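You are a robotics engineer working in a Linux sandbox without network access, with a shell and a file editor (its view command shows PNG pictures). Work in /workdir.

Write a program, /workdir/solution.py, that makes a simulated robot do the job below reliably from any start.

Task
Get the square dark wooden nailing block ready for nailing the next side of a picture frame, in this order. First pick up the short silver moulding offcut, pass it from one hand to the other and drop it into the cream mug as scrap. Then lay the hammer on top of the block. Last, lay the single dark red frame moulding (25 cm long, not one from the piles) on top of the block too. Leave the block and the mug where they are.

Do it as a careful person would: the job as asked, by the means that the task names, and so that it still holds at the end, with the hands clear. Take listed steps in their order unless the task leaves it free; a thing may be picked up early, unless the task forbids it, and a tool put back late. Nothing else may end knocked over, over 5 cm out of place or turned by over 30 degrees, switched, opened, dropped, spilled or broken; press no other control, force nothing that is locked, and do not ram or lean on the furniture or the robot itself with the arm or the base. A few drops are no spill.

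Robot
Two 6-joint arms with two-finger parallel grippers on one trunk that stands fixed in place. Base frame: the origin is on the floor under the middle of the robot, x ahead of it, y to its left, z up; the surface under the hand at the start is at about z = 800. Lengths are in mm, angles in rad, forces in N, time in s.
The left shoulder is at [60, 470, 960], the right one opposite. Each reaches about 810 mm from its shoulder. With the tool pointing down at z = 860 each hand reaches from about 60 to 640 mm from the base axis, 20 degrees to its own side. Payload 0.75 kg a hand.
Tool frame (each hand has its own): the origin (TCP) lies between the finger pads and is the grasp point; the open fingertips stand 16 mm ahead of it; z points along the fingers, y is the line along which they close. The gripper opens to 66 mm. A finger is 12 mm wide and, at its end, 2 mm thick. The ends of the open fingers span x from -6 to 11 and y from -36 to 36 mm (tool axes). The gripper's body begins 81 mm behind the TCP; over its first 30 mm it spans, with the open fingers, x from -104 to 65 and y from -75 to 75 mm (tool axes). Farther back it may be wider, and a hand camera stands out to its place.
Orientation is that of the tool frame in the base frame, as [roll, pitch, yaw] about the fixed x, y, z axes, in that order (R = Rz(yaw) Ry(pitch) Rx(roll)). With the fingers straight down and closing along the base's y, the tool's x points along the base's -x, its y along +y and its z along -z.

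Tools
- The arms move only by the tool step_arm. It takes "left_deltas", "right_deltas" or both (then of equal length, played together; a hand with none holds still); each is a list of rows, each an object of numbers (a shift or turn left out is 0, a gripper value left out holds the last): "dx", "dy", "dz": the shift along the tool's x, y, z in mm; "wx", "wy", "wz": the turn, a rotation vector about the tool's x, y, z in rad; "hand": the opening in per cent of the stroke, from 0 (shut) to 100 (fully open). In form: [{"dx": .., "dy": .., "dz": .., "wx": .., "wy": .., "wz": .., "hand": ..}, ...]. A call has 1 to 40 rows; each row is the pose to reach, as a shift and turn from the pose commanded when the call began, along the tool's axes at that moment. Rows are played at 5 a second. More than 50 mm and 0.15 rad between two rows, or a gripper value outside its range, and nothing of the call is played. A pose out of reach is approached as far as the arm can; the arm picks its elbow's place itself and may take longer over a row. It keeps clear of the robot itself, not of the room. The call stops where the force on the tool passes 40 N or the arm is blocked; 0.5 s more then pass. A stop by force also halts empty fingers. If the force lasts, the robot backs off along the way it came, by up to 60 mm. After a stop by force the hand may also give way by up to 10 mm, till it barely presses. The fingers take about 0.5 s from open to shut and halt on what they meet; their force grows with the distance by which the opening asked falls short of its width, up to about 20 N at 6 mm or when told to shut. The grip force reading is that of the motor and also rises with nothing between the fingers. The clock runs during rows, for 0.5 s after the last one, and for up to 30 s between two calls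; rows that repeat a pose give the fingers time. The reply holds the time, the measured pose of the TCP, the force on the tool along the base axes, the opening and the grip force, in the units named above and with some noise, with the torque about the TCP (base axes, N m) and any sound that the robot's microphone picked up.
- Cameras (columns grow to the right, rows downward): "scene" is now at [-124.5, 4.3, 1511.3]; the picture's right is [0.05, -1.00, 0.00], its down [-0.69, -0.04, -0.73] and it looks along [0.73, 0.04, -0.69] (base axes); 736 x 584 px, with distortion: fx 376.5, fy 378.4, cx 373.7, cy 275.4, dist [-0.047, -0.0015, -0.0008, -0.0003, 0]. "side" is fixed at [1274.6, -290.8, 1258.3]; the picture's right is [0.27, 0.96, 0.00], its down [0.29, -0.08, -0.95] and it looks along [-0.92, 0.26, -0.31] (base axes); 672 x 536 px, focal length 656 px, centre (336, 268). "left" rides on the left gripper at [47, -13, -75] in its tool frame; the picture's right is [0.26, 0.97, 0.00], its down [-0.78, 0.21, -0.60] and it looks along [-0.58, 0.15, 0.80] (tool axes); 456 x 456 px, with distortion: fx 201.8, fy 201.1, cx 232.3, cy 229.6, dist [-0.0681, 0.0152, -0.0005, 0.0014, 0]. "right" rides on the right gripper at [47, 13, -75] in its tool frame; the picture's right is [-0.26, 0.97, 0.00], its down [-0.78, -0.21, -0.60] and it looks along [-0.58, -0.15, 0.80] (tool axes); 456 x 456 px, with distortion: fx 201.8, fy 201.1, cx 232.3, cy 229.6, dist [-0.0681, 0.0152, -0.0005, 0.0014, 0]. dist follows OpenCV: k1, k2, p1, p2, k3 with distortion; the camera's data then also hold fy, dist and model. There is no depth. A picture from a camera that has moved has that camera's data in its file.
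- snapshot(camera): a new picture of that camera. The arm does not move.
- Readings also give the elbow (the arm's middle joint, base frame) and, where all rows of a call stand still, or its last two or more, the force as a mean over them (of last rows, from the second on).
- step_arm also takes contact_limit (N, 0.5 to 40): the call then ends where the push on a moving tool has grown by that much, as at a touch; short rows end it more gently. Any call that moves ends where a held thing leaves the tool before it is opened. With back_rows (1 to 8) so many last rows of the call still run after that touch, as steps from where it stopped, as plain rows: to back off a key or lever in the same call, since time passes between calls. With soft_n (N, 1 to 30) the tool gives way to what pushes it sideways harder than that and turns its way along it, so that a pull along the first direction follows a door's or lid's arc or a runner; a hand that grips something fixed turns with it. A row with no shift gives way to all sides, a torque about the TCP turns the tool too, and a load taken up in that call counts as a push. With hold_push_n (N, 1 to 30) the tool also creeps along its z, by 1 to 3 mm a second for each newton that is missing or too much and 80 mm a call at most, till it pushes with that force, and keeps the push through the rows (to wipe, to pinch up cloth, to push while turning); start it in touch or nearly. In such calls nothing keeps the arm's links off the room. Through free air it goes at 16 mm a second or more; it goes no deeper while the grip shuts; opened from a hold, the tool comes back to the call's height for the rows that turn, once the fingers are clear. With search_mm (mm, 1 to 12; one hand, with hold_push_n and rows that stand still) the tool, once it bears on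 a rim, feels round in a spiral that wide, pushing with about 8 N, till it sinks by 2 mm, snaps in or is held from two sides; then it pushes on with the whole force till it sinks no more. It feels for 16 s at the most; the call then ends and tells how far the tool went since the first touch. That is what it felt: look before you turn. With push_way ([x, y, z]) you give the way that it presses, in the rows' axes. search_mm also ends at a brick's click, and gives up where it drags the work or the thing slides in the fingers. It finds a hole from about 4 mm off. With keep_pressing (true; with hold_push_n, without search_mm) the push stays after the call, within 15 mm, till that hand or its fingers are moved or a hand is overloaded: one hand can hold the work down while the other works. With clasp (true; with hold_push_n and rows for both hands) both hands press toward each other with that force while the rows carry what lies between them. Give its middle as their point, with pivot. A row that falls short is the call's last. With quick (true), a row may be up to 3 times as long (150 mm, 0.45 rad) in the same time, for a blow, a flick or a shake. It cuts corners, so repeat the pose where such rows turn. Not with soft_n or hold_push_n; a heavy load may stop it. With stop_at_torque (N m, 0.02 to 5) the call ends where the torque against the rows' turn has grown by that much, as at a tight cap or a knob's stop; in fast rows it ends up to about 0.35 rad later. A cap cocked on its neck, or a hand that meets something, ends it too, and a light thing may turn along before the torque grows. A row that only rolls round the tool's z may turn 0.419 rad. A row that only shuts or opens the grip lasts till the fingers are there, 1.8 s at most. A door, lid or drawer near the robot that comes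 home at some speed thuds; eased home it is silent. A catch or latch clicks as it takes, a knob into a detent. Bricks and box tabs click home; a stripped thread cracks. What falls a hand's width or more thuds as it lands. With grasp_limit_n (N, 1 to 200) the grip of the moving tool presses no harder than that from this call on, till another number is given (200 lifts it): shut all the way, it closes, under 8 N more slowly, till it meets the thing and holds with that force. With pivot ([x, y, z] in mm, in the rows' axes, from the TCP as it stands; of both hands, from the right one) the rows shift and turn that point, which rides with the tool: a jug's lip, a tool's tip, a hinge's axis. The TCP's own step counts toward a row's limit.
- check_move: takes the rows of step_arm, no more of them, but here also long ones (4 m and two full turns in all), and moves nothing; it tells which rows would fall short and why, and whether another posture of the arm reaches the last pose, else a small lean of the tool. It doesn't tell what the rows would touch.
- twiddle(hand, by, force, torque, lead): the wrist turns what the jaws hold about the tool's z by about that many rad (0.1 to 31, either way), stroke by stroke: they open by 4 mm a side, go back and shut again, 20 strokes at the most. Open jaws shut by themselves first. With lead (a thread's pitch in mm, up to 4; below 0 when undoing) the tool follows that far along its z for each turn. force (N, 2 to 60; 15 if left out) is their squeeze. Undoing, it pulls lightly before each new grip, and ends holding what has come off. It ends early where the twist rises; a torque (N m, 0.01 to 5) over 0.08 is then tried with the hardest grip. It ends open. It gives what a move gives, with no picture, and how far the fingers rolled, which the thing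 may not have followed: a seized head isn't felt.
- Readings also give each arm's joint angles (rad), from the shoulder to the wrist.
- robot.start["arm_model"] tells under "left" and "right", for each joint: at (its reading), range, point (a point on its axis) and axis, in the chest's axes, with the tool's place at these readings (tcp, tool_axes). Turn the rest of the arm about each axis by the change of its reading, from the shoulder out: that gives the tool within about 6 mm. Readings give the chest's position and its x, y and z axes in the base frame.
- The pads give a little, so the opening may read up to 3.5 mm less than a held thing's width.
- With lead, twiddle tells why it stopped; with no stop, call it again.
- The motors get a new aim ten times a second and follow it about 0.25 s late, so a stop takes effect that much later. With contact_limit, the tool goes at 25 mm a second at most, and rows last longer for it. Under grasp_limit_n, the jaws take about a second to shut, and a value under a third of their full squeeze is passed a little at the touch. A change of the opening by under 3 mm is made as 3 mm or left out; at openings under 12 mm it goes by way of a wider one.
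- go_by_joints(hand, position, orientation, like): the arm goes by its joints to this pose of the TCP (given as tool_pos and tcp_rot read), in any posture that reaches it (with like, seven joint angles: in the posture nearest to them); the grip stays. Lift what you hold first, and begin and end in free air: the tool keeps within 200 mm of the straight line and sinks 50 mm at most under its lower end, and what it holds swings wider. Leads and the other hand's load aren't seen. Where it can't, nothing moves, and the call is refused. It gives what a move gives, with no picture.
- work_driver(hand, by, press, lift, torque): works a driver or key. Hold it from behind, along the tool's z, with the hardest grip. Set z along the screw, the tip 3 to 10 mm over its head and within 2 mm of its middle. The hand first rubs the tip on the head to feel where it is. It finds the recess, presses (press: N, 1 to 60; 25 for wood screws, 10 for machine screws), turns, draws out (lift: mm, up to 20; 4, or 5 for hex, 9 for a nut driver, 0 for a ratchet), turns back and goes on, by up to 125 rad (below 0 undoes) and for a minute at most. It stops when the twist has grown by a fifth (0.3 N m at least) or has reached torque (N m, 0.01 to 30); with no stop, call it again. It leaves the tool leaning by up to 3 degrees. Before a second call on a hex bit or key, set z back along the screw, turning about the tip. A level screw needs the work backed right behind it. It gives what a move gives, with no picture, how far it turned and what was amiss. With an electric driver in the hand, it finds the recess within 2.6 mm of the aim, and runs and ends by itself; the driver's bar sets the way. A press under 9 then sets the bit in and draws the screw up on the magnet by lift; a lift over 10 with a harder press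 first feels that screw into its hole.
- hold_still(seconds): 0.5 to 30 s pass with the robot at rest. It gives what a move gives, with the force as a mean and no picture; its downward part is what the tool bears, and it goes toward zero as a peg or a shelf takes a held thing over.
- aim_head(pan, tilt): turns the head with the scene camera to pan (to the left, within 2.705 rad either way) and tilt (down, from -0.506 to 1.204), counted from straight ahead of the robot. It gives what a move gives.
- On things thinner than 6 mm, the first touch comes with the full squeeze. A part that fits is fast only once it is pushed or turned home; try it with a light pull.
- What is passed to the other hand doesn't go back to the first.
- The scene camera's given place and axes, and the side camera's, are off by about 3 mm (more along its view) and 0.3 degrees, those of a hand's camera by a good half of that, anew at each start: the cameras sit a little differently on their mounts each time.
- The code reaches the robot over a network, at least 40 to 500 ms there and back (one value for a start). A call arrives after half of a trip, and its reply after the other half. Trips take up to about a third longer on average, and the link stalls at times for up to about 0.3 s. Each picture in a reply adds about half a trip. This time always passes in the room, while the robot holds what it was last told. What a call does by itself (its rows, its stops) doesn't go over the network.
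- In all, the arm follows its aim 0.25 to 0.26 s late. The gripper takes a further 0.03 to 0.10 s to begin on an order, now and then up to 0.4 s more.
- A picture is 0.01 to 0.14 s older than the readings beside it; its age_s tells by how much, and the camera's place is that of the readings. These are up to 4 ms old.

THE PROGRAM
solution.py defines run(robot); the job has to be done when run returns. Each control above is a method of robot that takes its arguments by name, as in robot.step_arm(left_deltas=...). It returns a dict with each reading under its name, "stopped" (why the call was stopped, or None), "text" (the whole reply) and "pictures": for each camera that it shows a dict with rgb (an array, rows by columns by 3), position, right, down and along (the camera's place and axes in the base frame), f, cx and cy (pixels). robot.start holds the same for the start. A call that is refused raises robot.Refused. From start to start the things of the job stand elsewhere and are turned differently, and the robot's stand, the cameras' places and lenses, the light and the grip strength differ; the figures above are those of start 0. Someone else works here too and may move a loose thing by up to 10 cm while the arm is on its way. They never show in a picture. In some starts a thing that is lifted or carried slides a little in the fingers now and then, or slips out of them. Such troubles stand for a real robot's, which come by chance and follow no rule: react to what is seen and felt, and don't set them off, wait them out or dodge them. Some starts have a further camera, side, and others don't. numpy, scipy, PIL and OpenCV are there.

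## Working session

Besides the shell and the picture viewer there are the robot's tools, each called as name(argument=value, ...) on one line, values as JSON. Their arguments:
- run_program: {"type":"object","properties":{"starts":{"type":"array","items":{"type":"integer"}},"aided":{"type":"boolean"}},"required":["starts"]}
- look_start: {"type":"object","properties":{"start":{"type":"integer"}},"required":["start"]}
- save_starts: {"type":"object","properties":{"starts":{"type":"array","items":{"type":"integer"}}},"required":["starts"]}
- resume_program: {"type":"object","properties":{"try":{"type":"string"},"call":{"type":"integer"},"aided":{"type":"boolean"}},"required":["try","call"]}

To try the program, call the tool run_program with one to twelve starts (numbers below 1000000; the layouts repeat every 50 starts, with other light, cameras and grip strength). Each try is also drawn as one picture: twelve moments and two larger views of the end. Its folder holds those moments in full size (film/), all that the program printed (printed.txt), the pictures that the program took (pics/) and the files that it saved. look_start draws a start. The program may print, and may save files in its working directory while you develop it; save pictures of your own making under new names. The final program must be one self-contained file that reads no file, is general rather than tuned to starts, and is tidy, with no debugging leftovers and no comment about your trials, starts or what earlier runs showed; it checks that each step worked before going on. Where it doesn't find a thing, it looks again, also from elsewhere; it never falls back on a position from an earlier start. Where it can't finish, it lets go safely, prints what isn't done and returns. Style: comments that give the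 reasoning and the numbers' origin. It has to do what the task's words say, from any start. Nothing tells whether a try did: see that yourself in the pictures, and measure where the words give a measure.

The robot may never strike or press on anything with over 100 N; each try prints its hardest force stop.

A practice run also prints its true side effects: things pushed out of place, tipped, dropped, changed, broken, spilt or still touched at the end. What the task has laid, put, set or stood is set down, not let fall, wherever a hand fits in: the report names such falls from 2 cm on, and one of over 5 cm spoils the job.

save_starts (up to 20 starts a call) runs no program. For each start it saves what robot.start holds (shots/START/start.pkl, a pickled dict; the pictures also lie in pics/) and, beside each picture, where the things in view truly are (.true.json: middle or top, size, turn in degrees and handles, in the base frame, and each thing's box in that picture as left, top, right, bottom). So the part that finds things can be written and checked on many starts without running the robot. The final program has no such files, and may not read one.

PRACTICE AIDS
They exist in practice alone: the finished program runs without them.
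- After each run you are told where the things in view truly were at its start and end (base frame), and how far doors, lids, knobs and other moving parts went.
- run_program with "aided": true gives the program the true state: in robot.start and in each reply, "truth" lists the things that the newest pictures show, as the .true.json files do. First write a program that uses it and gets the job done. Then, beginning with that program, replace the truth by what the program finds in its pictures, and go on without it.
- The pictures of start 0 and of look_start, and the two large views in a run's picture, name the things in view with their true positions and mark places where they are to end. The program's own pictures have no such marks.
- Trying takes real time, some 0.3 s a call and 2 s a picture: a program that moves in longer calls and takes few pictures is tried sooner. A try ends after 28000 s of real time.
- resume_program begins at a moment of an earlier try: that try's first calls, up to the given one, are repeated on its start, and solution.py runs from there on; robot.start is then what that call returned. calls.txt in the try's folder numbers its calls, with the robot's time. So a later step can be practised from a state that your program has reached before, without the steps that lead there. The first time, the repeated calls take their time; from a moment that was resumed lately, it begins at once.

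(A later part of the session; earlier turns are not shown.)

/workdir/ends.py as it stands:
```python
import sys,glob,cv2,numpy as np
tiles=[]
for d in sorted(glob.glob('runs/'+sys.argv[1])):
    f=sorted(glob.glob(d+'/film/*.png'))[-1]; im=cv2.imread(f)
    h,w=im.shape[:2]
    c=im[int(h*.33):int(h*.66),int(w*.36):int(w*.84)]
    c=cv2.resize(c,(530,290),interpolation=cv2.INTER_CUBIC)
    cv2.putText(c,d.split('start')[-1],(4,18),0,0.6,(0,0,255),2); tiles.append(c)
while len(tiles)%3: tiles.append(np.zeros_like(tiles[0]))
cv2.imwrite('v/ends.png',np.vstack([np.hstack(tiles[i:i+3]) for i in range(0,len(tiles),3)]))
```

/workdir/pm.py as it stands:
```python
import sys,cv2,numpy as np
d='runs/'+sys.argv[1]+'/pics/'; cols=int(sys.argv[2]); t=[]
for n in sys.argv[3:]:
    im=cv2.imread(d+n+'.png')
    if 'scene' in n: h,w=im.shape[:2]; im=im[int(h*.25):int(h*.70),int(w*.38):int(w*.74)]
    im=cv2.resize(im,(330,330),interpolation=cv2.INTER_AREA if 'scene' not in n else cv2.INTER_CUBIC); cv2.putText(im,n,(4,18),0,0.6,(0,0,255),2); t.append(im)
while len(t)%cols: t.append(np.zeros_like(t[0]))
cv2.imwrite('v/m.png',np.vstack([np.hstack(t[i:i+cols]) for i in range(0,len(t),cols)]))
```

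run_program(starts=[549,540,543,546,503,508,511,515,521,525,531,537])

```text
start 549: the program ran to its end; ended at 266 s after 139 calls; force stops 0; side effects: none; picture: runs/039_start549/film.png
truly, at the start (base frame, mm): silver moulding offcut middle [314.0, 402.0, 809.0], turned -170.0 degrees; mug middle [283.0, -183.0, 847.0], turned -24.0 degrees; hammer middle [468.0, -205.0, 810.0], turned -86.0 degrees; nailing block top [522.0, 50.0, 830.0], turned -91.0 degrees; twenty-five centimetre red frame moulding middle [395.0, 255.0, 809.0], turned 6.0 degrees; nailing block middle [530.0, 50.0, 818.0], turned -90.0 degrees
truly, at the end (base frame, mm): silver moulding offcut middle [260.0, -184.0, 837.0], turned 59.0 degrees; mug middle [283.0, -183.0, 847.0], turned -24.0 degrees; hammer middle [462.0, -7.0, 840.0], turned -161.0 degrees; nailing block top [522.0, 48.0, 830.0], turned -91.0 degrees; twenty-five centimetre red frame moulding middle [494.0, 102.0, 839.0], turned 17.0 degrees; drill speed switch middle [423.0, -537.0, 826.0], slid to 0.0 (shut 0.0, open 10.0); cordless drill middle [423.0, -610.0, 825.0], turned -3.0 degrees; charcoal picture frame middle [294.0, -624.0, 827.0], turned -92.0 degrees; drill trigger middle [448.0, -607.0, 825.0], slid to -0.0 (shut 0.0, open 8.0); black picture frame middle [292.0, -622.0, 809.0], turned -90.0 degrees; drill clutch ring middle [487.0, -568.0, 825.0], turned to -0.0 degrees (shut 0.0, open 288.0); drill chuck middle [520.0, -570.0, 824.0], turned to -0.0 degrees (shut 0.0, open 360.0); rear battery catch middle [386.0, -699.0, 826.0], turned to -0.0 degrees (shut 0.0, open 10.0); drill battery middle [414.0, -699.0, 825.0], turned -3.0 degrees; black spacer strip middle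 [566.0, -670.0, 803.0], turned -161.0 degrees; black spacer strip middle [582.0, -655.0, 803.0], turned -161.0 degrees
truly, parts that move: drill speed switch slides from 0 (shut) to 10 (open) mm: 0 at the start, 0 to 0 on the way, 0 at the end; drill trigger slides from 0 (shut) to 8 (open) mm: -0 at the start, -0 to -0 on the way, -0 at the end; drill clutch ring turns from 0 (shut) to 288 (open) degrees: -0 at the start, -0 to -0 on the way, -0 at the end; drill chuck turns from 0 (shut) to 360 (open) degrees: -0 at the start, -0 to -0 on the way, -0 at the end; rear battery catch turns from 0 (shut) to 10 (open) degrees: -0 at the start, -0 to -0 on the way, -0 at the end; front clamp screw turns from 0 (shut) to 1440 (open) degrees: 0 at the start, 0 to 0 on the way, 0 at the end; red mini drawer slides from 0 (shut) to 88 (open) mm: 0 at the start, 0 to 0 on the way, 0 at the end; blue mini drawer slides from 0 (shut) to 88 (open) mm: -0 at the start, -0 to -0 on the way, -0 at the end
Setback: the hammer is not where it was seen.
Setback: the red moulding has been moved.
Done.

start 540: the program ran to its end; ended at 332 s after 201 calls; force stops 1, the hardest at 40 N; side effects: none; picture: runs/039_start540/film.png
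truly, at the start (base frame, mm): silver moulding offcut middle [370.0, 350.0, 809.0], turned 168.0 degrees; mug middle [358.0, -240.0, 847.0], turned 134.0 degrees; hammer middle [586.0, -197.0, 810.0], turned -95.0 degrees; nailing block top [572.0, 100.0, 830.0], turned -91.0 degrees; twenty-five centimetre red frame moulding middle [482.0, 250.0, 809.0], turned 177.0 degrees
truly, at the end (base frame, mm): silver moulding offcut middle [364.0, -245.0, 837.0], turned -55.0 degrees; mug middle [358.0, -240.0, 847.0], turned 134.0 degrees; hammer middle [560.0, 75.0, 840.0], turned 177.0 degrees; nailing block top [571.0, 100.0, 830.0], turned -91.0 degrees; twenty-five centimetre red frame moulding middle [550.0, 144.0, 839.0], turned -164.0 degrees; charcoal picture frame middle [344.0, -574.0, 827.0], turned -92.0 degrees; black picture frame middle [342.0, -572.0, 809.0], turned -90.0 degrees; drill speed switch middle [473.0, -487.0, 826.0], slid to 0.0 (shut 0.0, open 10.0); cordless drill middle [473.0, -560.0, 825.0], turned -3.0 degrees; drill trigger middle [498.0, -558.0, 825.0], slid to -0.0 (shut 0.0, open 8.0); rear battery catch middle [435.0, -649.0, 826.0], turned to -0.0 degrees (shut 0.0, open 10.0); drill clutch ring middle [537.0, -518.0, 825.0], turned to -0.0 degrees (shut 0.0, open 288.0); drill battery middle [464.0, -649.0, 825.0], turned -3.0 degrees; front battery catch middle [492.0, -652.0, 825.0], turned to -0.0 degrees (shut 0.0, open 10.0); drill chuck middle [570.0, -520.0, 824.0], turned to -0.0 degrees (shut 0.0, open 360.0); bronze water bottle middle [605.0, -742.0, 919.0], turned -90.0 degrees
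truly, parts that move: drill speed switch slides from 0 (shut) to 10 (open) mm: 0 at the start, 0 to 0 on the way, 0 at the end; drill trigger slides from 0 (shut) to 8 (open) mm: -0 at the start, -0 to -0 on the way, -0 at the end; rear battery catch turns from 0 (shut) to 10 (open) degrees: -0 at the start, -0 to -0 on the way, -0 at the end; drill clutch ring turns from 0 (shut) to 288 (open) degrees: -0 at the start, -0 to -0 on the way, -0 at the end; front battery catch turns from 0 (shut) to 10 (open) degrees: -0 at the start, -0 to -0 on the way, -0 at the end; drill chuck turns from 0 (shut) to 360 (open) degrees: -0 at the start, -0 to -0 on the way, -0 at the end
Setback: the hammer slipped in the left hand.
Done.

start 543: the program ran to its end; ended at 248 s after 127 calls; force stops 0; side effects: none; picture: runs/039_start543/film.png
truly, at the start (base frame, mm): silver moulding offcut middle [352.0, 446.0, 809.0], turned 91.0 degrees; mug middle [323.0, -313.0, 847.0], turned 74.0 degrees; hammer middle [536.0, -295.0, 810.0], turned -56.0 degrees; nailing block top [522.0, 100.0, 830.0], turned -91.0 degrees; twenty-five centimetre red frame moulding middle [499.0, 421.0, 809.0], turned 100.0 degrees; nailing block middle [530.0, 100.0, 818.0], turned -90.0 degrees
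truly, at the end (base frame, mm): silver moulding offcut middle [316.0, -340.0, 838.0], turned 77.0 degrees; mug middle [323.0, -313.0, 847.0], turned 74.0 degrees; hammer middle [514.0, 76.0, 840.0], turned 17.0 degrees; nailing block top [523.0, 100.0, 830.0], turned -91.0 degrees; twenty-five centimetre red frame moulding middle [483.0, 144.0, 839.0], turned -173.0 degrees; drill speed switch middle [423.0, -487.0, 826.0], slid to 0.0 (shut 0.0, open 10.0); charcoal picture frame middle [294.0, -574.0, 827.0], turned -92.0 degrees; cordless drill middle [423.0, -560.0, 825.0], turned -3.0 degrees; black picture frame middle [292.0, -572.0, 809.0], turned -90.0 degrees; drill trigger middle [448.0, -558.0, 825.0], slid to -0.0 (shut 0.0, open 8.0); drill clutch ring middle [487.0, -518.0, 825.0], turned to -0.0 degrees (shut 0.0, open 288.0); rear battery catch middle [385.0, -649.0, 826.0], turned to -0.0 degrees (shut 0.0, open 10.0); drill battery middle [414.0, -649.0, 825.0], turned -3.0 degrees; drill chuck middle [520.0, -520.0, 824.0], turned to -0.0 degrees (shut 0.0, open 360.0); front battery catch middle [442.0, -652.0, 825.0], turned to -0.0 degrees (shut 0.0, open 10.0); bronze water bottle middle [555.0, -742.0, 919.0], turned -90.0 degrees
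truly, parts that move: drill speed switch slides from 0 (shut) to 10 (open) mm: 0 at the start, 0 to 0 on the way, 0 at the end; drill trigger slides from 0 (shut) to 8 (open) mm: -0 at the start, -0 to -0 on the way, -0 at the end; drill clutch ring turns from 0 (shut) to 288 (open) degrees: -0 at the start, -0 to -0 on the way, -0 at the end; rear battery catch turns from 0 (shut) to 10 (open) degrees: -0 at the start, -0 to -0 on the way, -0 at the end; drill chuck turns from 0 (shut) to 360 (open) degrees: -0 at the start, -0 to -0 on the way, -0 at the end; front battery catch turns from 0 (shut) to 10 (open) degrees: -0 at the start, -0 to -0 on the way, -0 at the end; front clamp screw turns from 0 (shut) to 1440 (open) degrees: 0 at the start, 0 to 0 on the way, 0 at the end; red mini drawer slides from 0 (shut) to 88 (open) mm: 0 at the start, 0 to 0 on the way, 0 at the end
Done.

start 546: the program ran to its end; ended at 262 s after 136 calls; force stops 0; side effects: none; picture: runs/039_start546/film.png
truly, at the start (base frame, mm): silver moulding offcut middle [433.0, 383.0, 809.0], turned 9.0 degrees; mug middle [319.0, -380.0, 847.0], turned -177.0 degrees; hammer middle [459.0, -207.0, 810.0], turned 162.0 degrees; nailing block top [572.0, 50.0, 830.0], turned -91.0 degrees; twenty-five centimetre red frame moulding middle [529.0, 205.0, 809.0], turned -180.0 degrees; drill speed switch middle [473.0, -537.0, 826.0], slid to 0.0 (shut 0.0, open 10.0); cordless drill middle [473.0, -610.0, 825.0], turned -3.0 degrees; nailing block middle [580.0, 50.0, 818.0], turned -90.0 degrees; drill clutch ring middle [537.0, -568.0, 825.0], turned to -0.0 degrees (shut 0.0, open 288.0); charcoal picture frame middle [344.0, -624.0, 827.0], turned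 -92.0 degrees; drill trigger middle [498.0, -608.0, 825.0], slid to -0.0 (shut 0.0, open 8.0); drill chuck middle [570.0, -570.0, 824.0], turned to -0.0 degrees (shut 0.0, open 360.0); black picture frame middle [342.0, -622.0, 809.0], turned -90.0 degrees
truly, at the end (base frame, mm): silver moulding offcut middle [344.0, -387.0, 837.0], turned -54.0 degrees; mug middle [319.0, -380.0, 847.0], turned -177.0 degrees; hammer middle [504.0, -16.0, 840.0], turned -165.0 degrees; nailing block top [572.0, 50.0, 830.0], turned -91.0 degrees; twenty-five centimetre red frame moulding middle [538.0, 97.0, 839.0], turned -163.0 degrees; charcoal picture frame middle [344.0, -624.0, 827.0], turned -92.0 degrees; drill speed switch middle [473.0, -537.0, 826.0], slid to 0.0 (shut 0.0, open 10.0); black picture frame middle [342.0, -622.0, 809.0], turned -90.0 degrees; cordless drill middle [473.0, -610.0, 825.0], turned -3.0 degrees; drill trigger middle [498.0, -608.0, 825.0], slid to -0.0 (shut 0.0, open 8.0); drill clutch ring middle [537.0, -568.0, 825.0], turned to -0.0 degrees (shut 0.0, open 288.0); rear battery catch middle [435.0, -699.0, 826.0], turned to -0.0 degrees (shut 0.0, open 10.0); drill chuck middle [570.0, -570.0, 824.0], turned to -0.0 degrees (shut 0.0, open 360.0); drill battery middle [464.0, -699.0, 825.0], turned -3.0 degrees; black spacer strip middle [616.0, -671.0, 803.0], turned -161.0 degrees; black spacer strip middle [611.0, -683.0, 803.0], turned -161.0 degrees
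truly, parts that move: drill speed switch slides from 0 (shut) to 10 (open) mm: 0 at the start, 0 to 0 on the way, 0 at the end; drill clutch ring turns from 0 (shut) to 288 (open) degrees: -0 at the start, -0 to -0 on the way, -0 at the end; drill trigger slides from 0 (shut) to 8 (open) mm: -0 at the start, -0 to -0 on the way, -0 at the end; drill chuck turns from 0 (shut) to 360 (open) degrees: -0 at the start, -0 to -0 on the way, -0 at the end; rear battery catch turns from 0 (shut) to 10 (open) degrees: -0 at the start, -0 to -0 on the way, -0 at the end; blue mini drawer slides from 0 (shut) to 88 (open) mm: -0 at the start, -0 to -0 on the way, -0 at the end; green mini drawer slides from 0 (shut) to 88 (open) mm: -0 at the start, -0 to -0 on the way, -0 at the end; pink mini drawer slides from 0 (shut) to 88 (open) mm: -0 at the start, -0 to -0 on the way, -0 at the end
Done.

start 503: the program ran to its end; ended at 334 s after 162 calls; force stops 0; side effects: none; picture: runs/039_start503/film.png
truly, at the start (base frame, mm): silver moulding offcut middle [390.0, 416.0, 809.0], turned 159.0 degrees; mug middle [352.0, -217.0, 847.0], turned -159.0 degrees; hammer middle [653.0, -238.0, 810.0], turned -78.0 degrees; nailing block top [522.0, 50.0, 830.0], turned -91.0 degrees; twenty-five centimetre red frame moulding middle [397.0, 239.0, 809.0], turned 13.0 degrees; nailing block middle [530.0, 50.0, 818.0], turned -90.0 degrees
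truly, at the end (base frame, mm): silver moulding offcut middle [367.0, -220.0, 837.0], turned 82.0 degrees; mug middle [352.0, -217.0, 847.0], turned -159.0 degrees; hammer middle [458.0, -9.0, 840.0], turned -160.0 degrees; nailing block top [522.0, 52.0, 830.0], turned -91.0 degrees; twenty-five centimetre red frame moulding middle [489.0, 109.0, 839.0], turned 18.0 degrees; drill speed switch middle [423.0, -537.0, 826.0], slid to 0.0 (shut 0.0, open 10.0); cordless drill middle [423.0, -610.0, 825.0], turned -3.0 degrees; charcoal picture frame middle [294.0, -624.0, 827.0], turned -92.0 degrees; drill trigger middle [448.0, -608.0, 825.0], slid to -0.0 (shut 0.0, open 8.0); black picture frame middle [292.0, -622.0, 809.0], turned -90.0 degrees; drill clutch ring middle [487.0, -568.0, 825.0], turned to -0.0 degrees (shut 0.0, open 288.0); drill chuck middle [520.0, -570.0, 824.0], turned to -0.0 degrees (shut 0.0, open 360.0); rear battery catch middle [385.0, -699.0, 826.0], turned to -0.0 degrees (shut 0.0, open 10.0); drill battery middle [414.0, -699.0, 825.0], turned -3.0 degrees; front battery catch middle [442.0, -702.0, 825.0], turned to -0.0 degrees (shut 0.0, open 10.0); black spacer strip middle [566.0, -671.0, 803.0], turned -161.0 degrees
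truly, parts that move: drill speed switch slides from 0 (shut) to 10 (open) mm: 0 at the start, 0 to 0 on the way, 0 at the end; drill trigger slides from 0 (shut) to 8 (open) mm: -0 at the start, -0 to -0 on the way, -0 at the end; drill clutch ring turns from 0 (shut) to 288 (open) degrees: -0 at the start, -0 to -0 on the way, -0 at the end; drill chuck turns from 0 (shut) to 360 (open) degrees: -0 at the start, -0 to -0 on the way, -0 at the end; rear battery catch turns from 0 (shut) to 10 (open) degrees: -0 at the start, -0 to -0 on the way, -0 at the end; front battery catch turns from 0 (shut) to 10 (open) degrees: -0 at the start, -0 to -0 on the way, -0 at the end; blue mini drawer slides from 0 (shut) to 88 (open) mm: -0 at the start, -0 to -0 on the way, -0 at the end; front clamp screw turns from 0 (shut) to 1440 (open) degrees: 0 at the start, 0 to 0 on the way, 0 at the end
Setback: the hammer slipped in the right hand.
Done.

start 508: the program ran to its end; ended at 260 s after 142 calls; force stops 0; side effects: none; picture: runs/039_start508/film.png
truly, at the start (base frame, mm): silver moulding offcut middle [423.0, 401.0, 809.0], turned 53.0 degrees; mug middle [273.0, -244.0, 847.0], turned -40.0 degrees; hammer middle [704.0, -155.0, 810.0], turned -8.0 degrees; nailing block top [522.0, 50.0, 830.0], turned -91.0 degrees; twenty-five centimetre red frame moulding middle [557.0, 289.0, 809.0], turned 68.0 degrees; nailing block middle [530.0, 50.0, 818.0], turned -90.0 degrees
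truly, at the end (base frame, mm): silver moulding offcut middle [263.0, -223.0, 837.0], turned 60.0 degrees; mug middle [273.0, -244.0, 847.0], turned -40.0 degrees; hammer middle [576.0, 30.0, 845.0], turned 16.0 degrees; nailing block top [521.0, 50.0, 830.0], turned -91.0 degrees; twenty-five centimetre red frame moulding middle [481.0, 97.0, 839.0], turned 16.0 degrees; drill speed switch middle [423.0, -537.0, 826.0], slid to 0.0 (shut 0.0, open 10.0); cordless drill middle [423.0, -610.0, 825.0], turned -3.0 degrees; charcoal picture frame middle [294.0, -624.0, 827.0], turned -92.0 degrees; drill trigger middle [448.0, -608.0, 825.0], slid to -0.0 (shut 0.0, open 8.0); black picture frame middle [292.0, -622.0, 809.0], turned -90.0 degrees; drill clutch ring middle [487.0, -568.0, 825.0], turned to -0.0 degrees (shut 0.0, open 288.0); drill chuck middle [520.0, -570.0, 824.0], turned to -0.0 degrees (shut 0.0, open 360.0); rear battery catch middle [385.0, -699.0, 826.0], turned to -0.0 degrees (shut 0.0, open 10.0); drill battery middle [414.0, -699.0, 825.0], turned -3.0 degrees; black spacer strip middle [566.0, -671.0, 803.0], turned -161.0 degrees; black spacer strip middle [581.0, -655.0, 803.0], turned -161.0 degrees
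truly, parts that move: drill speed switch slides from 0 (shut) to 10 (open) mm: 0 at the start, 0 to 0 on the way, 0 at the end; drill trigger slides from 0 (shut) to 8 (open) mm: -0 at the start, -0 to -0 on the way, -0 at the end; drill clutch ring turns from 0 (shut) to 288 (open) degrees: -0 at the start, -0 to -0 on the way, -0 at the end; drill chuck turns from 0 (shut) to 360 (open) degrees: -0 at the start, -0 to -0 on the way, -0 at the end; rear battery catch turns from 0 (shut) to 10 (open) degrees: -0 at the start, -0 to -0 on the way, -0 at the end; blue mini drawer slides from 0 (shut) to 88 (open) mm: -0 at the start, -0 to -0 on the way, -0 at the end; red mini drawer slides from 0 (shut) to 88 (open) mm: 0 at the start, 0 to 0 on the way, 0 at the end; green mini drawer slides from 0 (shut) to 88 (open) mm: -0 at the start, -0 to -0 on the way, -0 at the end
Setback: the red moulding has been moved.
Done.

start 511: the program ran to its end; ended at 251 s after 148 calls; force stops 0; side effects: none; picture: runs/039_start511/film.png
truly, at the start (base frame, mm): silver moulding offcut middle [292.0, 354.0, 809.0], turned 27.0 degrees; mug middle [303.0, -406.0, 847.0], turned 136.0 degrees; hammer middle [581.0, -275.0, 810.0], turned -31.0 degrees; nailing block top [522.0, 0.0, 830.0], turned -91.0 degrees; twenty-five centimetre red frame moulding middle [553.0, 292.0, 809.0], turned 141.0 degrees; nailing block middle [530.0, 0.0, 818.0], turned -90.0 degrees
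truly, at the end (base frame, mm): silver moulding offcut middle [320.0, -427.0, 838.0], turned -64.0 degrees; mug middle [303.0, -406.0, 847.0], turned 136.0 degrees; hammer middle [528.0, -39.0, 844.0], turned 6.0 degrees; nailing block top [523.0, 2.0, 830.0], turned -92.0 degrees; twenty-five centimetre red frame moulding middle [486.0, 53.0, 839.0], turned 171.0 degrees; drill speed switch middle [423.0, -587.0, 826.0], slid to 0.0 (shut 0.0, open 10.0); cordless drill middle [423.0, -660.0, 825.0], turned -3.0 degrees; charcoal picture frame middle [294.0, -674.0, 827.0], turned -92.0 degrees; drill clutch ring middle [487.0, -618.0, 825.0], turned to -0.0 degrees (shut 0.0, open 288.0); drill trigger middle [448.0, -658.0, 825.0], slid to -0.0 (shut 0.0, open 8.0); black picture frame middle [292.0, -672.0, 809.0], turned -90.0 degrees; drill chuck middle [520.0, -620.0, 824.0], turned to -0.0 degrees (shut 0.0, open 360.0); rear battery catch middle [385.0, -749.0, 826.0], turned to -0.0 degrees (shut 0.0, open 10.0); drill battery middle [414.0, -749.0, 825.0], turned -3.0 degrees; front clamp screw middle [508.0, 710.0, 823.0], turned to 0.0 degrees (shut 0.0, open 1440.0); front clamp jaw middle [560.0, 710.0, 821.0], slid to 0.0 (shut 0.0, open 12.0)
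truly, parts that move: drill speed switch slides from 0 (shut) to 10 (open) mm: 0 at the start, 0 to 0 on the way, 0 at the end; drill clutch ring turns from 0 (shut) to 288 (open) degrees: -0 at the start, -0 to -0 on the way, -0 at the end; drill trigger slides from 0 (shut) to 8 (open) mm: -0 at the start, -0 to -0 on the way, -0 at the end; drill chuck turns from 0 (shut) to 360 (open) degrees: -0 at the start, -0 to -0 on the way, -0 at the end; rear battery catch turns from 0 (shut) to 10 (open) degrees: -0 at the start, -0 to -0 on the way, -0 at the end; front clamp screw turns from 0 (shut) to 1440 (open) degrees: 0 at the start, 0 to 0 on the way, 0 at the end; red mini drawer slides from 0 (shut) to 88 (open) mm: 0 at the start, 0 to 0 on the way, 0 at the end; front clamp jaw slides from 0 (shut) to 12 (open) mm: 0 at the start, 0 to 0 on the way, 0 at the end
Setback: the hammer slipped in the right hand.
Done.

start 515: the program ran to its end; ended at 299 s after 165 calls; force stops 0; side effects: none; picture: runs/039_start515/film.png
truly, at the start (base frame, mm): silver moulding offcut middle [276.0, 420.0, 809.0], turned -159.0 degrees; mug middle [314.0, -361.0, 847.0], turned -73.0 degrees; hammer middle [653.0, -170.0, 810.0], turned -84.0 degrees; nailing block top [522.0, 100.0, 830.0], turned -91.0 degrees; twenty-five centimetre red frame moulding middle [393.0, 372.0, 809.0], turned -77.0 degrees; nailing block middle [530.0, 100.0, 818.0], turned -90.0 degrees
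truly, at the end (base frame, mm): silver moulding offcut middle [303.0, -336.0, 837.0], turned -56.0 degrees; mug middle [314.0, -362.0, 847.0], turned -74.0 degrees; hammer middle [453.0, 35.0, 840.0], turned -157.0 degrees; nailing block top [522.0, 99.0, 830.0], turned -91.0 degrees; twenty-five centimetre red frame moulding middle [493.0, 173.0, 839.0], turned 19.0 degrees; drill speed switch middle [423.0, -487.0, 826.0], slid to 0.0 (shut 0.0, open 10.0); charcoal picture frame middle [294.0, -574.0, 827.0], turned -92.0 degrees; cordless drill middle [423.0, -560.0, 825.0], turned -3.0 degrees; black picture frame middle [292.0, -572.0, 809.0], turned -90.0 degrees; drill trigger middle [448.0, -558.0, 825.0], slid to -0.0 (shut 0.0, open 8.0); drill clutch ring middle [487.0, -518.0, 825.0], turned to -0.0 degrees (shut 0.0, open 288.0); rear battery catch middle [385.0, -649.0, 826.0], turned to -0.0 degrees (shut 0.0, open 10.0); drill chuck middle [520.0, -520.0, 824.0], turned to -0.0 degrees (shut 0.0, open 360.0); drill battery middle [414.0, -649.0, 825.0], turned -3.0 degrees; front battery catch middle [442.0, -652.0, 825.0], turned to -0.0 degrees (shut 0.0, open 10.0); black spacer strip middle [566.0, -621.0, 803.0], turned -161.0 degrees
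truly, parts that move: drill speed switch slides from 0 (shut) to 10 (open) mm: 0 at the start, 0 to 0 on the way, 0 at the end; drill trigger slides from 0 (shut) to 8 (open) mm: -0 at the start, -0 to -0 on the way, -0 at the end; drill clutch ring turns from 0 (shut) to 288 (open) degrees: -0 at the start, -0 to -0 on the way, -0 at the end; rear battery catch turns from 0 (shut) to 10 (open) degrees: -0 at the start, -0 to -0 on the way, -0 at the end; drill chuck turns from 0 (shut) to 360 (open) degrees: -0 at the start, -0 to -0 on the way, -0 at the end; front battery catch turns from 0 (shut) to 10 (open) degrees: -0 at the start, -0 to -0 on the way, -0 at the end; red mini drawer slides from 0 (shut) to 88 (open) mm: 0 at the start, 0 to 0 on the way, 0 at the end; blue mini drawer slides from 0 (shut) to 88 (open) mm: -0 at the start, -0 to -0 on the way, -0 at the end
Done.

start 521: the program ran to its end; ended at 229 s after 131 calls; force stops 0; side effects: none; picture: runs/039_start521/film.png
truly, at the start (base frame, mm): silver moulding offcut middle [331.0, 424.0, 809.0], turned -67.0 degrees; mug middle [314.0, -189.0, 847.0], turned 133.0 degrees; hammer middle [539.0, -287.0, 810.0], turned -74.0 degrees; nailing block top [522.0, 50.0, 830.0], turned -91.0 degrees; twenty-five centimetre red frame moulding middle [428.0, 207.0, 809.0], turned 9.0 degrees; nailing block middle [530.0, 50.0, 818.0], turned -90.0 degrees
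truly, at the end (base frame, mm): silver moulding offcut middle [332.0, -210.0, 837.0], turned -57.0 degrees; mug middle [314.0, -189.0, 847.0], turned 133.0 degrees; hammer middle [496.0, -12.0, 840.0], turned -161.0 degrees; nailing block top [524.0, 49.0, 830.0], turned -90.0 degrees; twenty-five centimetre red frame moulding middle [494.0, 96.0, 839.0], turned 11.0 degrees; drill speed switch middle [423.0, -537.0, 826.0], slid to 0.0 (shut 0.0, open 10.0); cordless drill middle [423.0, -610.0, 825.0], turned -3.0 degrees; charcoal picture frame middle [294.0, -624.0, 827.0], turned -92.0 degrees; drill trigger middle [448.0, -607.0, 825.0], slid to -0.0 (shut 0.0, open 8.0); black picture frame middle [292.0, -622.0, 809.0], turned -90.0 degrees; drill clutch ring middle [487.0, -568.0, 825.0], turned to -0.0 degrees (shut 0.0, open 288.0); drill chuck middle [520.0, -570.0, 824.0], turned to -0.0 degrees (shut 0.0, open 360.0); rear battery catch middle [386.0, -699.0, 826.0], turned to -0.0 degrees (shut 0.0, open 10.0); drill battery middle [414.0, -699.0, 825.0], turned -3.0 degrees; black spacer strip middle [566.0, -670.0, 803.0], turned -161.0 degrees; black spacer strip middle [582.0, -655.0, 803.0], turned -161.0 degrees
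truly, parts that move: drill speed switch slides from 0 (shut) to 10 (open) mm: 0 at the start, 0 to 0 on the way, 0 at the end; drill trigger slides from 0 (shut) to 8 (open) mm: -0 at the start, -0 to -0 on the way, -0 at the end; drill clutch ring turns from 0 (shut) to 288 (open) degrees: -0 at the start, -0 to -0 on the way, -0 at the end; drill chuck turns from 0 (shut) to 360 (open) degrees: -0 at the start, -0 to -0 on the way, -0 at the end; rear battery catch turns from 0 (shut) to 10 (open) degrees: -0 at the start, -0 to -0 on the way, -0 at the end; front clamp screw turns from 0 (shut) to 1440 (open) degrees: 0 at the start, 0 to 0 on the way, 0 at the end; front clamp jaw slides from 0 (shut) to 12 (open) mm: 0 at the start, 0 to 0 on the way, 0 at the end; red mini drawer slides from 0 (shut) to 88 (open) mm: 0 at the start, 0 to 0 on the way, 0 at the end
Setback: the hammer has been moved.
Done.

start 525: the program ran to its end; ended at 235 s after 117 calls; force stops 0; side effects: none; picture: runs/039_start525/film.png
truly, at the start (base frame, mm): silver moulding offcut middle [363.0, 397.0, 809.0], turned -22.0 degrees; mug middle [283.0, -170.0, 847.0], turned 108.0 degrees; hammer middle [544.0, -253.0, 810.0], turned -45.0 degrees; nailing block top [522.0, 50.0, 830.0], turned -91.0 degrees; twenty-five centimetre red frame moulding middle [558.0, 270.0, 809.0], turned -5.0 degrees; nailing block middle [530.0, 50.0, 818.0], turned -90.0 degrees
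truly, at the end (base frame, mm): silver moulding offcut middle [292.0, -177.0, 838.0], turned 74.0 degrees; mug middle [283.0, -170.0, 847.0], turned 108.0 degrees; hammer middle [516.0, 22.0, 840.0], turned 12.0 degrees; nailing block top [522.0, 50.0, 830.0], turned -91.0 degrees; twenty-five centimetre red frame moulding middle [481.0, 103.0, 839.0], turned 7.0 degrees; drill speed switch middle [423.0, -537.0, 826.0], slid to 0.0 (shut 0.0, open 10.0); cordless drill middle [423.0, -610.0, 825.0], turned -3.0 degrees; charcoal picture frame middle [294.0, -624.0, 827.0], turned -92.0 degrees; drill trigger middle [448.0, -607.0, 825.0], slid to -0.0 (shut 0.0, open 8.0); black picture frame middle [292.0, -622.0, 809.0], turned -90.0 degrees; drill clutch ring middle [487.0, -568.0, 825.0], turned to -0.0 degrees (shut 0.0, open 288.0); drill chuck middle [520.0, -570.0, 824.0], turned to -0.0 degrees (shut 0.0, open 360.0); rear battery catch middle [386.0, -699.0, 826.0], turned to -0.0 degrees (shut 0.0, open 10.0); drill battery middle [414.0, -699.0, 825.0], turned -3.0 degrees; front battery catch middle [442.0, -702.0, 825.0], turned to -0.0 degrees (shut 0.0, open 10.0); black spacer strip middle [566.0, -670.0, 803.0], turned -161.0 degrees
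truly, parts that move: drill speed switch slides from 0 (shut) to 10 (open) mm: 0 at the start, 0 to 0 on the way, 0 at the end; drill trigger slides from 0 (shut) to 8 (open) mm: -0 at the start, -0 to -0 on the way, -0 at the end; drill clutch ring turns from 0 (shut) to 288 (open) degrees: -0 at the start, -0 to -0 on the way, -0 at the end; drill chuck turns from 0 (shut) to 360 (open) degrees: -0 at the start, -0 to -0 on the way, -0 at the end; rear battery catch turns from 0 (shut) to 10 (open) degrees: -0 at the start, -0 to -0 on the way, -0 at the end; front battery catch turns from 0 (shut) to 10 (open) degrees: -0 at the start, -0 to -0 on the way, -0 at the end; blue mini drawer slides from 0 (shut) to 88 (open) mm: -0 at the start, -0 to -0 on the way, -0 at the end; front clamp screw turns from 0 (shut) to 1440 (open) degrees: 0 at the start, 0 to 0 on the way, 0 at the end
Done.

start 531: the program ran to its end; ended at 221 s after 118 calls; force stops 0; side effects: none; picture: runs/039_start531/film.png
truly, at the start (base frame, mm): silver moulding offcut middle [345.0, 452.0, 809.0], turned -169.0 degrees; mug middle [308.0, -170.0, 847.0], turned -25.0 degrees; hammer middle [580.0, -187.0, 810.0], turned 3.0 degrees; nailing block top [522.0, 50.0, 830.0], turned -91.0 degrees; twenty-five centimetre red frame moulding middle [601.0, 322.0, 809.0], turned 49.0 degrees; nailing block middle [530.0, 50.0, 818.0], turned -90.0 degrees
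truly, at the end (base frame, mm): silver moulding offcut middle [289.0, -171.0, 837.0], turned 69.0 degrees; mug middle [308.0, -170.0, 847.0], turned -25.0 degrees; hammer middle [528.0, 40.0, 844.0], turned 18.0 degrees; nailing block top [522.0, 51.0, 830.0], turned -91.0 degrees; twenty-five centimetre red frame moulding middle [490.0, 112.0, 839.0], turned 10.0 degrees; drill speed switch middle [423.0, -537.0, 826.0], slid to 0.0 (shut 0.0, open 10.0); cordless drill middle [423.0, -610.0, 825.0], turned -3.0 degrees; charcoal picture frame middle [294.0, -624.0, 827.0], turned -92.0 degrees; drill trigger middle [448.0, -607.0, 825.0], slid to -0.0 (shut 0.0, open 8.0); black picture frame middle [292.0, -622.0, 809.0], turned -90.0 degrees; drill clutch ring middle [487.0, -568.0, 825.0], turned to -0.0 degrees (shut 0.0, open 288.0); drill chuck middle [520.0, -570.0, 824.0], turned to -0.0 degrees (shut 0.0, open 360.0); rear battery catch middle [386.0, -699.0, 826.0], turned to -0.0 degrees (shut 0.0, open 10.0); drill battery middle [414.0, -699.0, 825.0], turned -3.0 degrees; black spacer strip middle [566.0, -670.0, 803.0], turned -161.0 degrees; black spacer strip middle [582.0, -655.0, 803.0], turned -161.0 degrees
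truly, parts that move: drill speed switch slides from 0 (shut) to 10 (open) mm: 0 at the start, 0 to 0 on the way, 0 at the end; drill trigger slides from 0 (shut) to 8 (open) mm: -0 at the start, -0 to -0 on the way, -0 at the end; drill clutch ring turns from 0 (shut) to 288 (open) degrees: -0 at the start, -0 to -0 on the way, -0 at the end; drill chuck turns from 0 (shut) to 360 (open) degrees: -0 at the start, -0 to -0 on the way, -0 at the end; rear battery catch turns from 0 (shut) to 10 (open) degrees: -0 at the start, -0 to -0 on the way, -0 at the end; front clamp screw turns from 0 (shut) to 1440 (open) degrees: 0 at the start, 0 to 0 on the way, 0 at the end; front clamp jaw slides from 0 (shut) to 12 (open) mm: 0 at the start, 0 to 0 on the way, 0 at the end; red mini drawer slides from 0 (shut) to 88 (open) mm: 0 at the start, 0 to 0 on the way, 0 at the end
Done.

start 537: the program ran to its end; ended at 206 s after 125 calls; force stops 0; side effects: none; picture: runs/039_start537/film.png
truly, at the start (base frame, mm): silver moulding offcut middle [373.0, 480.0, 809.0], turned 126.0 degrees; mug middle [433.0, -196.0, 847.0], turned 175.0 degrees; hammer middle [686.0, -232.0, 810.0], turned -29.0 degrees; nailing block top [522.0, 100.0, 830.0], turned -91.0 degrees; twenty-five centimetre red frame moulding middle [593.0, 311.0, 809.0], turned 177.0 degrees; nailing block middle [530.0, 100.0, 818.0], turned -90.0 degrees
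truly, at the end (base frame, mm): silver moulding offcut middle [444.0, -190.0, 837.0], turned -44.0 degrees; mug middle [433.0, -196.0, 847.0], turned 175.0 degrees; hammer middle [533.0, 74.0, 844.0], turned 15.0 degrees; nailing block top [523.0, 102.0, 830.0], turned -91.0 degrees; twenty-five centimetre red frame moulding middle [490.0, 145.0, 839.0], turned -173.0 degrees; drill speed switch middle [423.0, -487.0, 826.0], slid to 0.0 (shut 0.0, open 10.0); charcoal picture frame middle [294.0, -574.0, 827.0], turned -92.0 degrees; cordless drill middle [423.0, -560.0, 825.0], turned -3.0 degrees; black picture frame middle [292.0, -572.0, 809.0], turned -90.0 degrees; drill trigger middle [448.0, -558.0, 825.0], slid to -0.0 (shut 0.0, open 8.0); drill clutch ring middle [487.0, -518.0, 825.0], turned to -0.0 degrees (shut 0.0, open 288.0); rear battery catch middle [385.0, -649.0, 826.0], turned to -0.0 degrees (shut 0.0, open 10.0); drill battery middle [414.0, -649.0, 825.0], turned -3.0 degrees; drill chuck middle [520.0, -520.0, 824.0], turned to -0.0 degrees (shut 0.0, open 360.0); bronze water bottle middle [555.0, -742.0, 919.0], turned -90.0 degrees; black spacer strip middle [566.0, -621.0, 803.0], turned -161.0 degrees
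truly, parts that move: drill speed switch slides from 0 (shut) to 10 (open) mm: 0 at the start, 0 to 0 on the way, 0 at the end; drill trigger slides from 0 (shut) to 8 (open) mm: -0 at the start, -0 to -0 on the way, -0 at the end; drill clutch ring turns from 0 (shut) to 288 (open) degrees: -0 at the start, -0 to -0 on the way, -0 at the end; rear battery catch turns from 0 (shut) to 10 (open) degrees: -0 at the start, -0 to -0 on the way, -0 at the end; drill chuck turns from 0 (shut) to 360 (open) degrees: -0 at the start, -0 to -0 on the way, -0 at the end; front clamp screw turns from 0 (shut) to 1440 (open) degrees: 0 at the start, 0 to 0 on the way, 0 at the end; blue mini drawer slides from 0 (shut) to 88 (open) mm: -0 at the start, -0 to -0 on the way, -0 at the end; front clamp jaw slides from 0 (shut) to 12 (open) mm: 0 at the start, 0 to 0 on the way, 0 at the end
Done.
```

```bash
cd /workdir && python ends.py '039*'
```

```text
(no output)
```

View /workdir/v/ends.png

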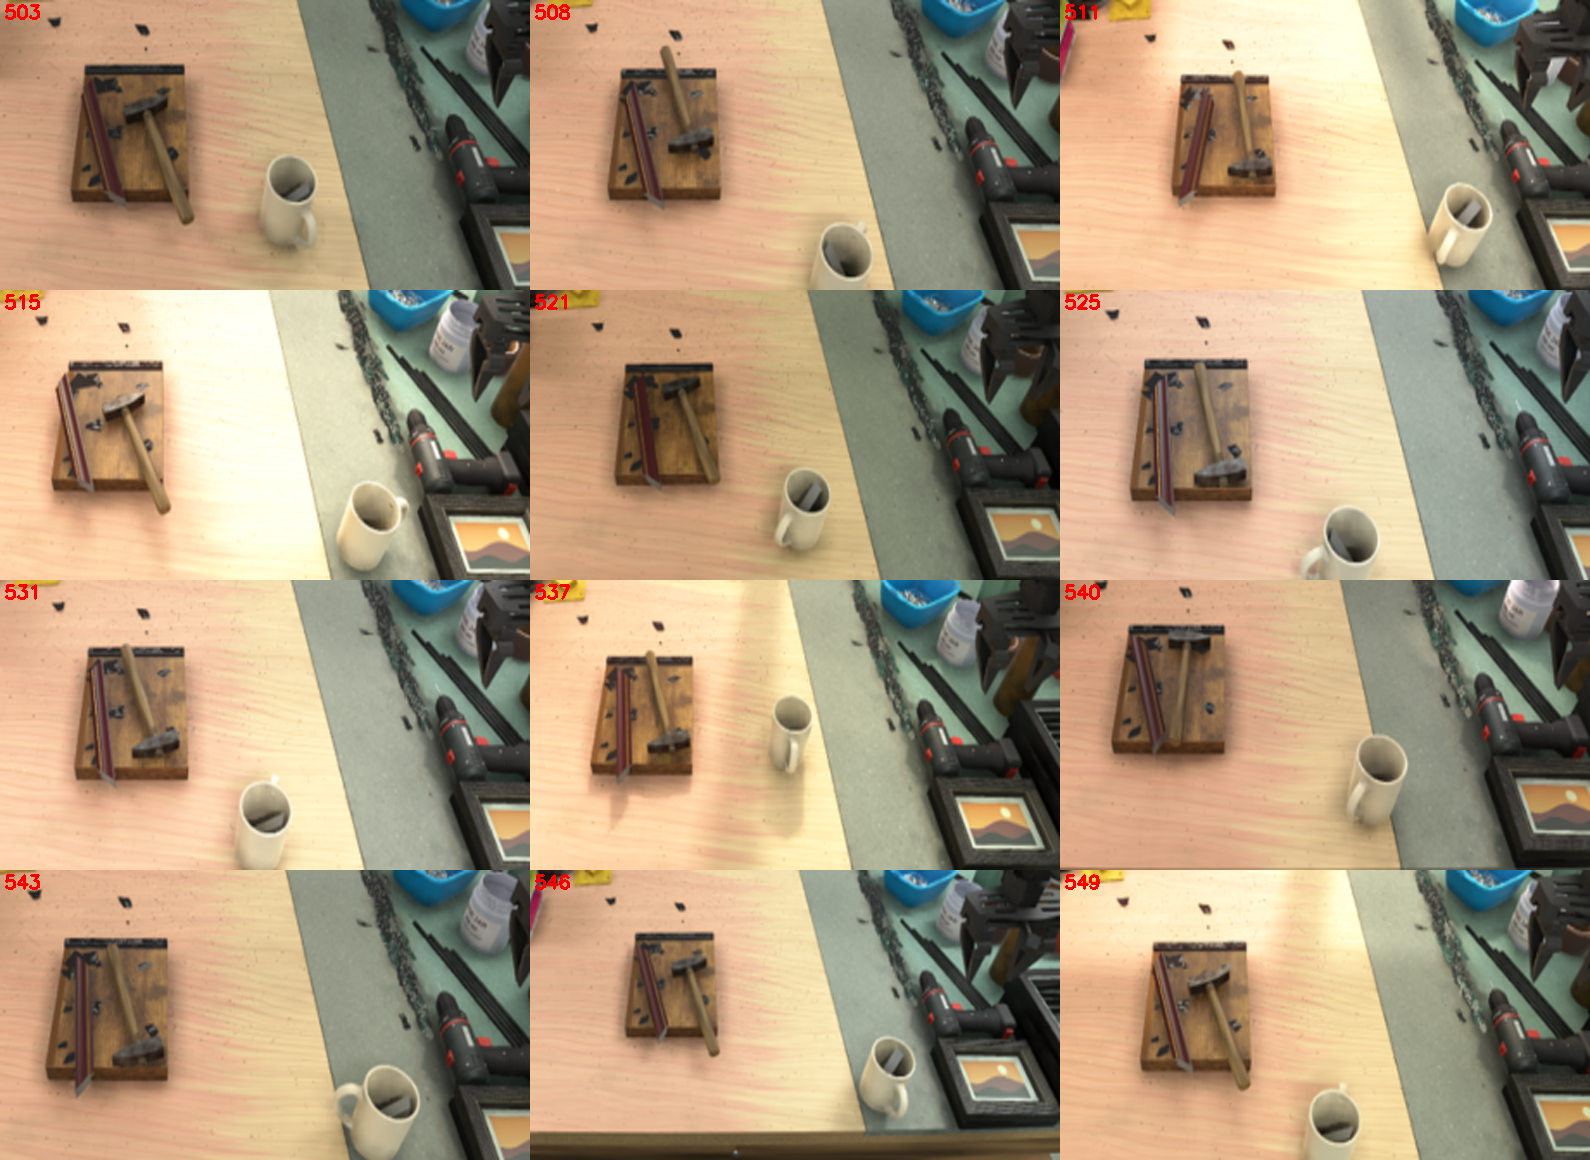

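```bash
cd /workdir && ls runs/039_start540/pics | grep png | tr '\n' ' '; python pm.py 039_start540 4 $(ls runs/039_start540/pics | grep 'scene.png' | grep -v ^000 | sed 's/.png//')
```

```text
000_left.png 000_right.png 000_scene.png 000_side.png 003_scene.png 006_left.png 008_left.png 010_left.png 013_left.png 027_right.png 033_right.png 036_right.png 046_right.png 050_right.png 071_scene.png 074_right.png 076_right.png 079_right.png 093_scene.png 115_scene.png 118_left.png 120_left.png 123_left.png 139_scene.png 142_left.png 144_left.png 149_left.png 165_scene.png 180_scene.png 182_left.png 184_left.png 201_scene.png 203_left.png 205_left.png 207_left.png 209_left.png 218_scene.png 231_scene.png 
```

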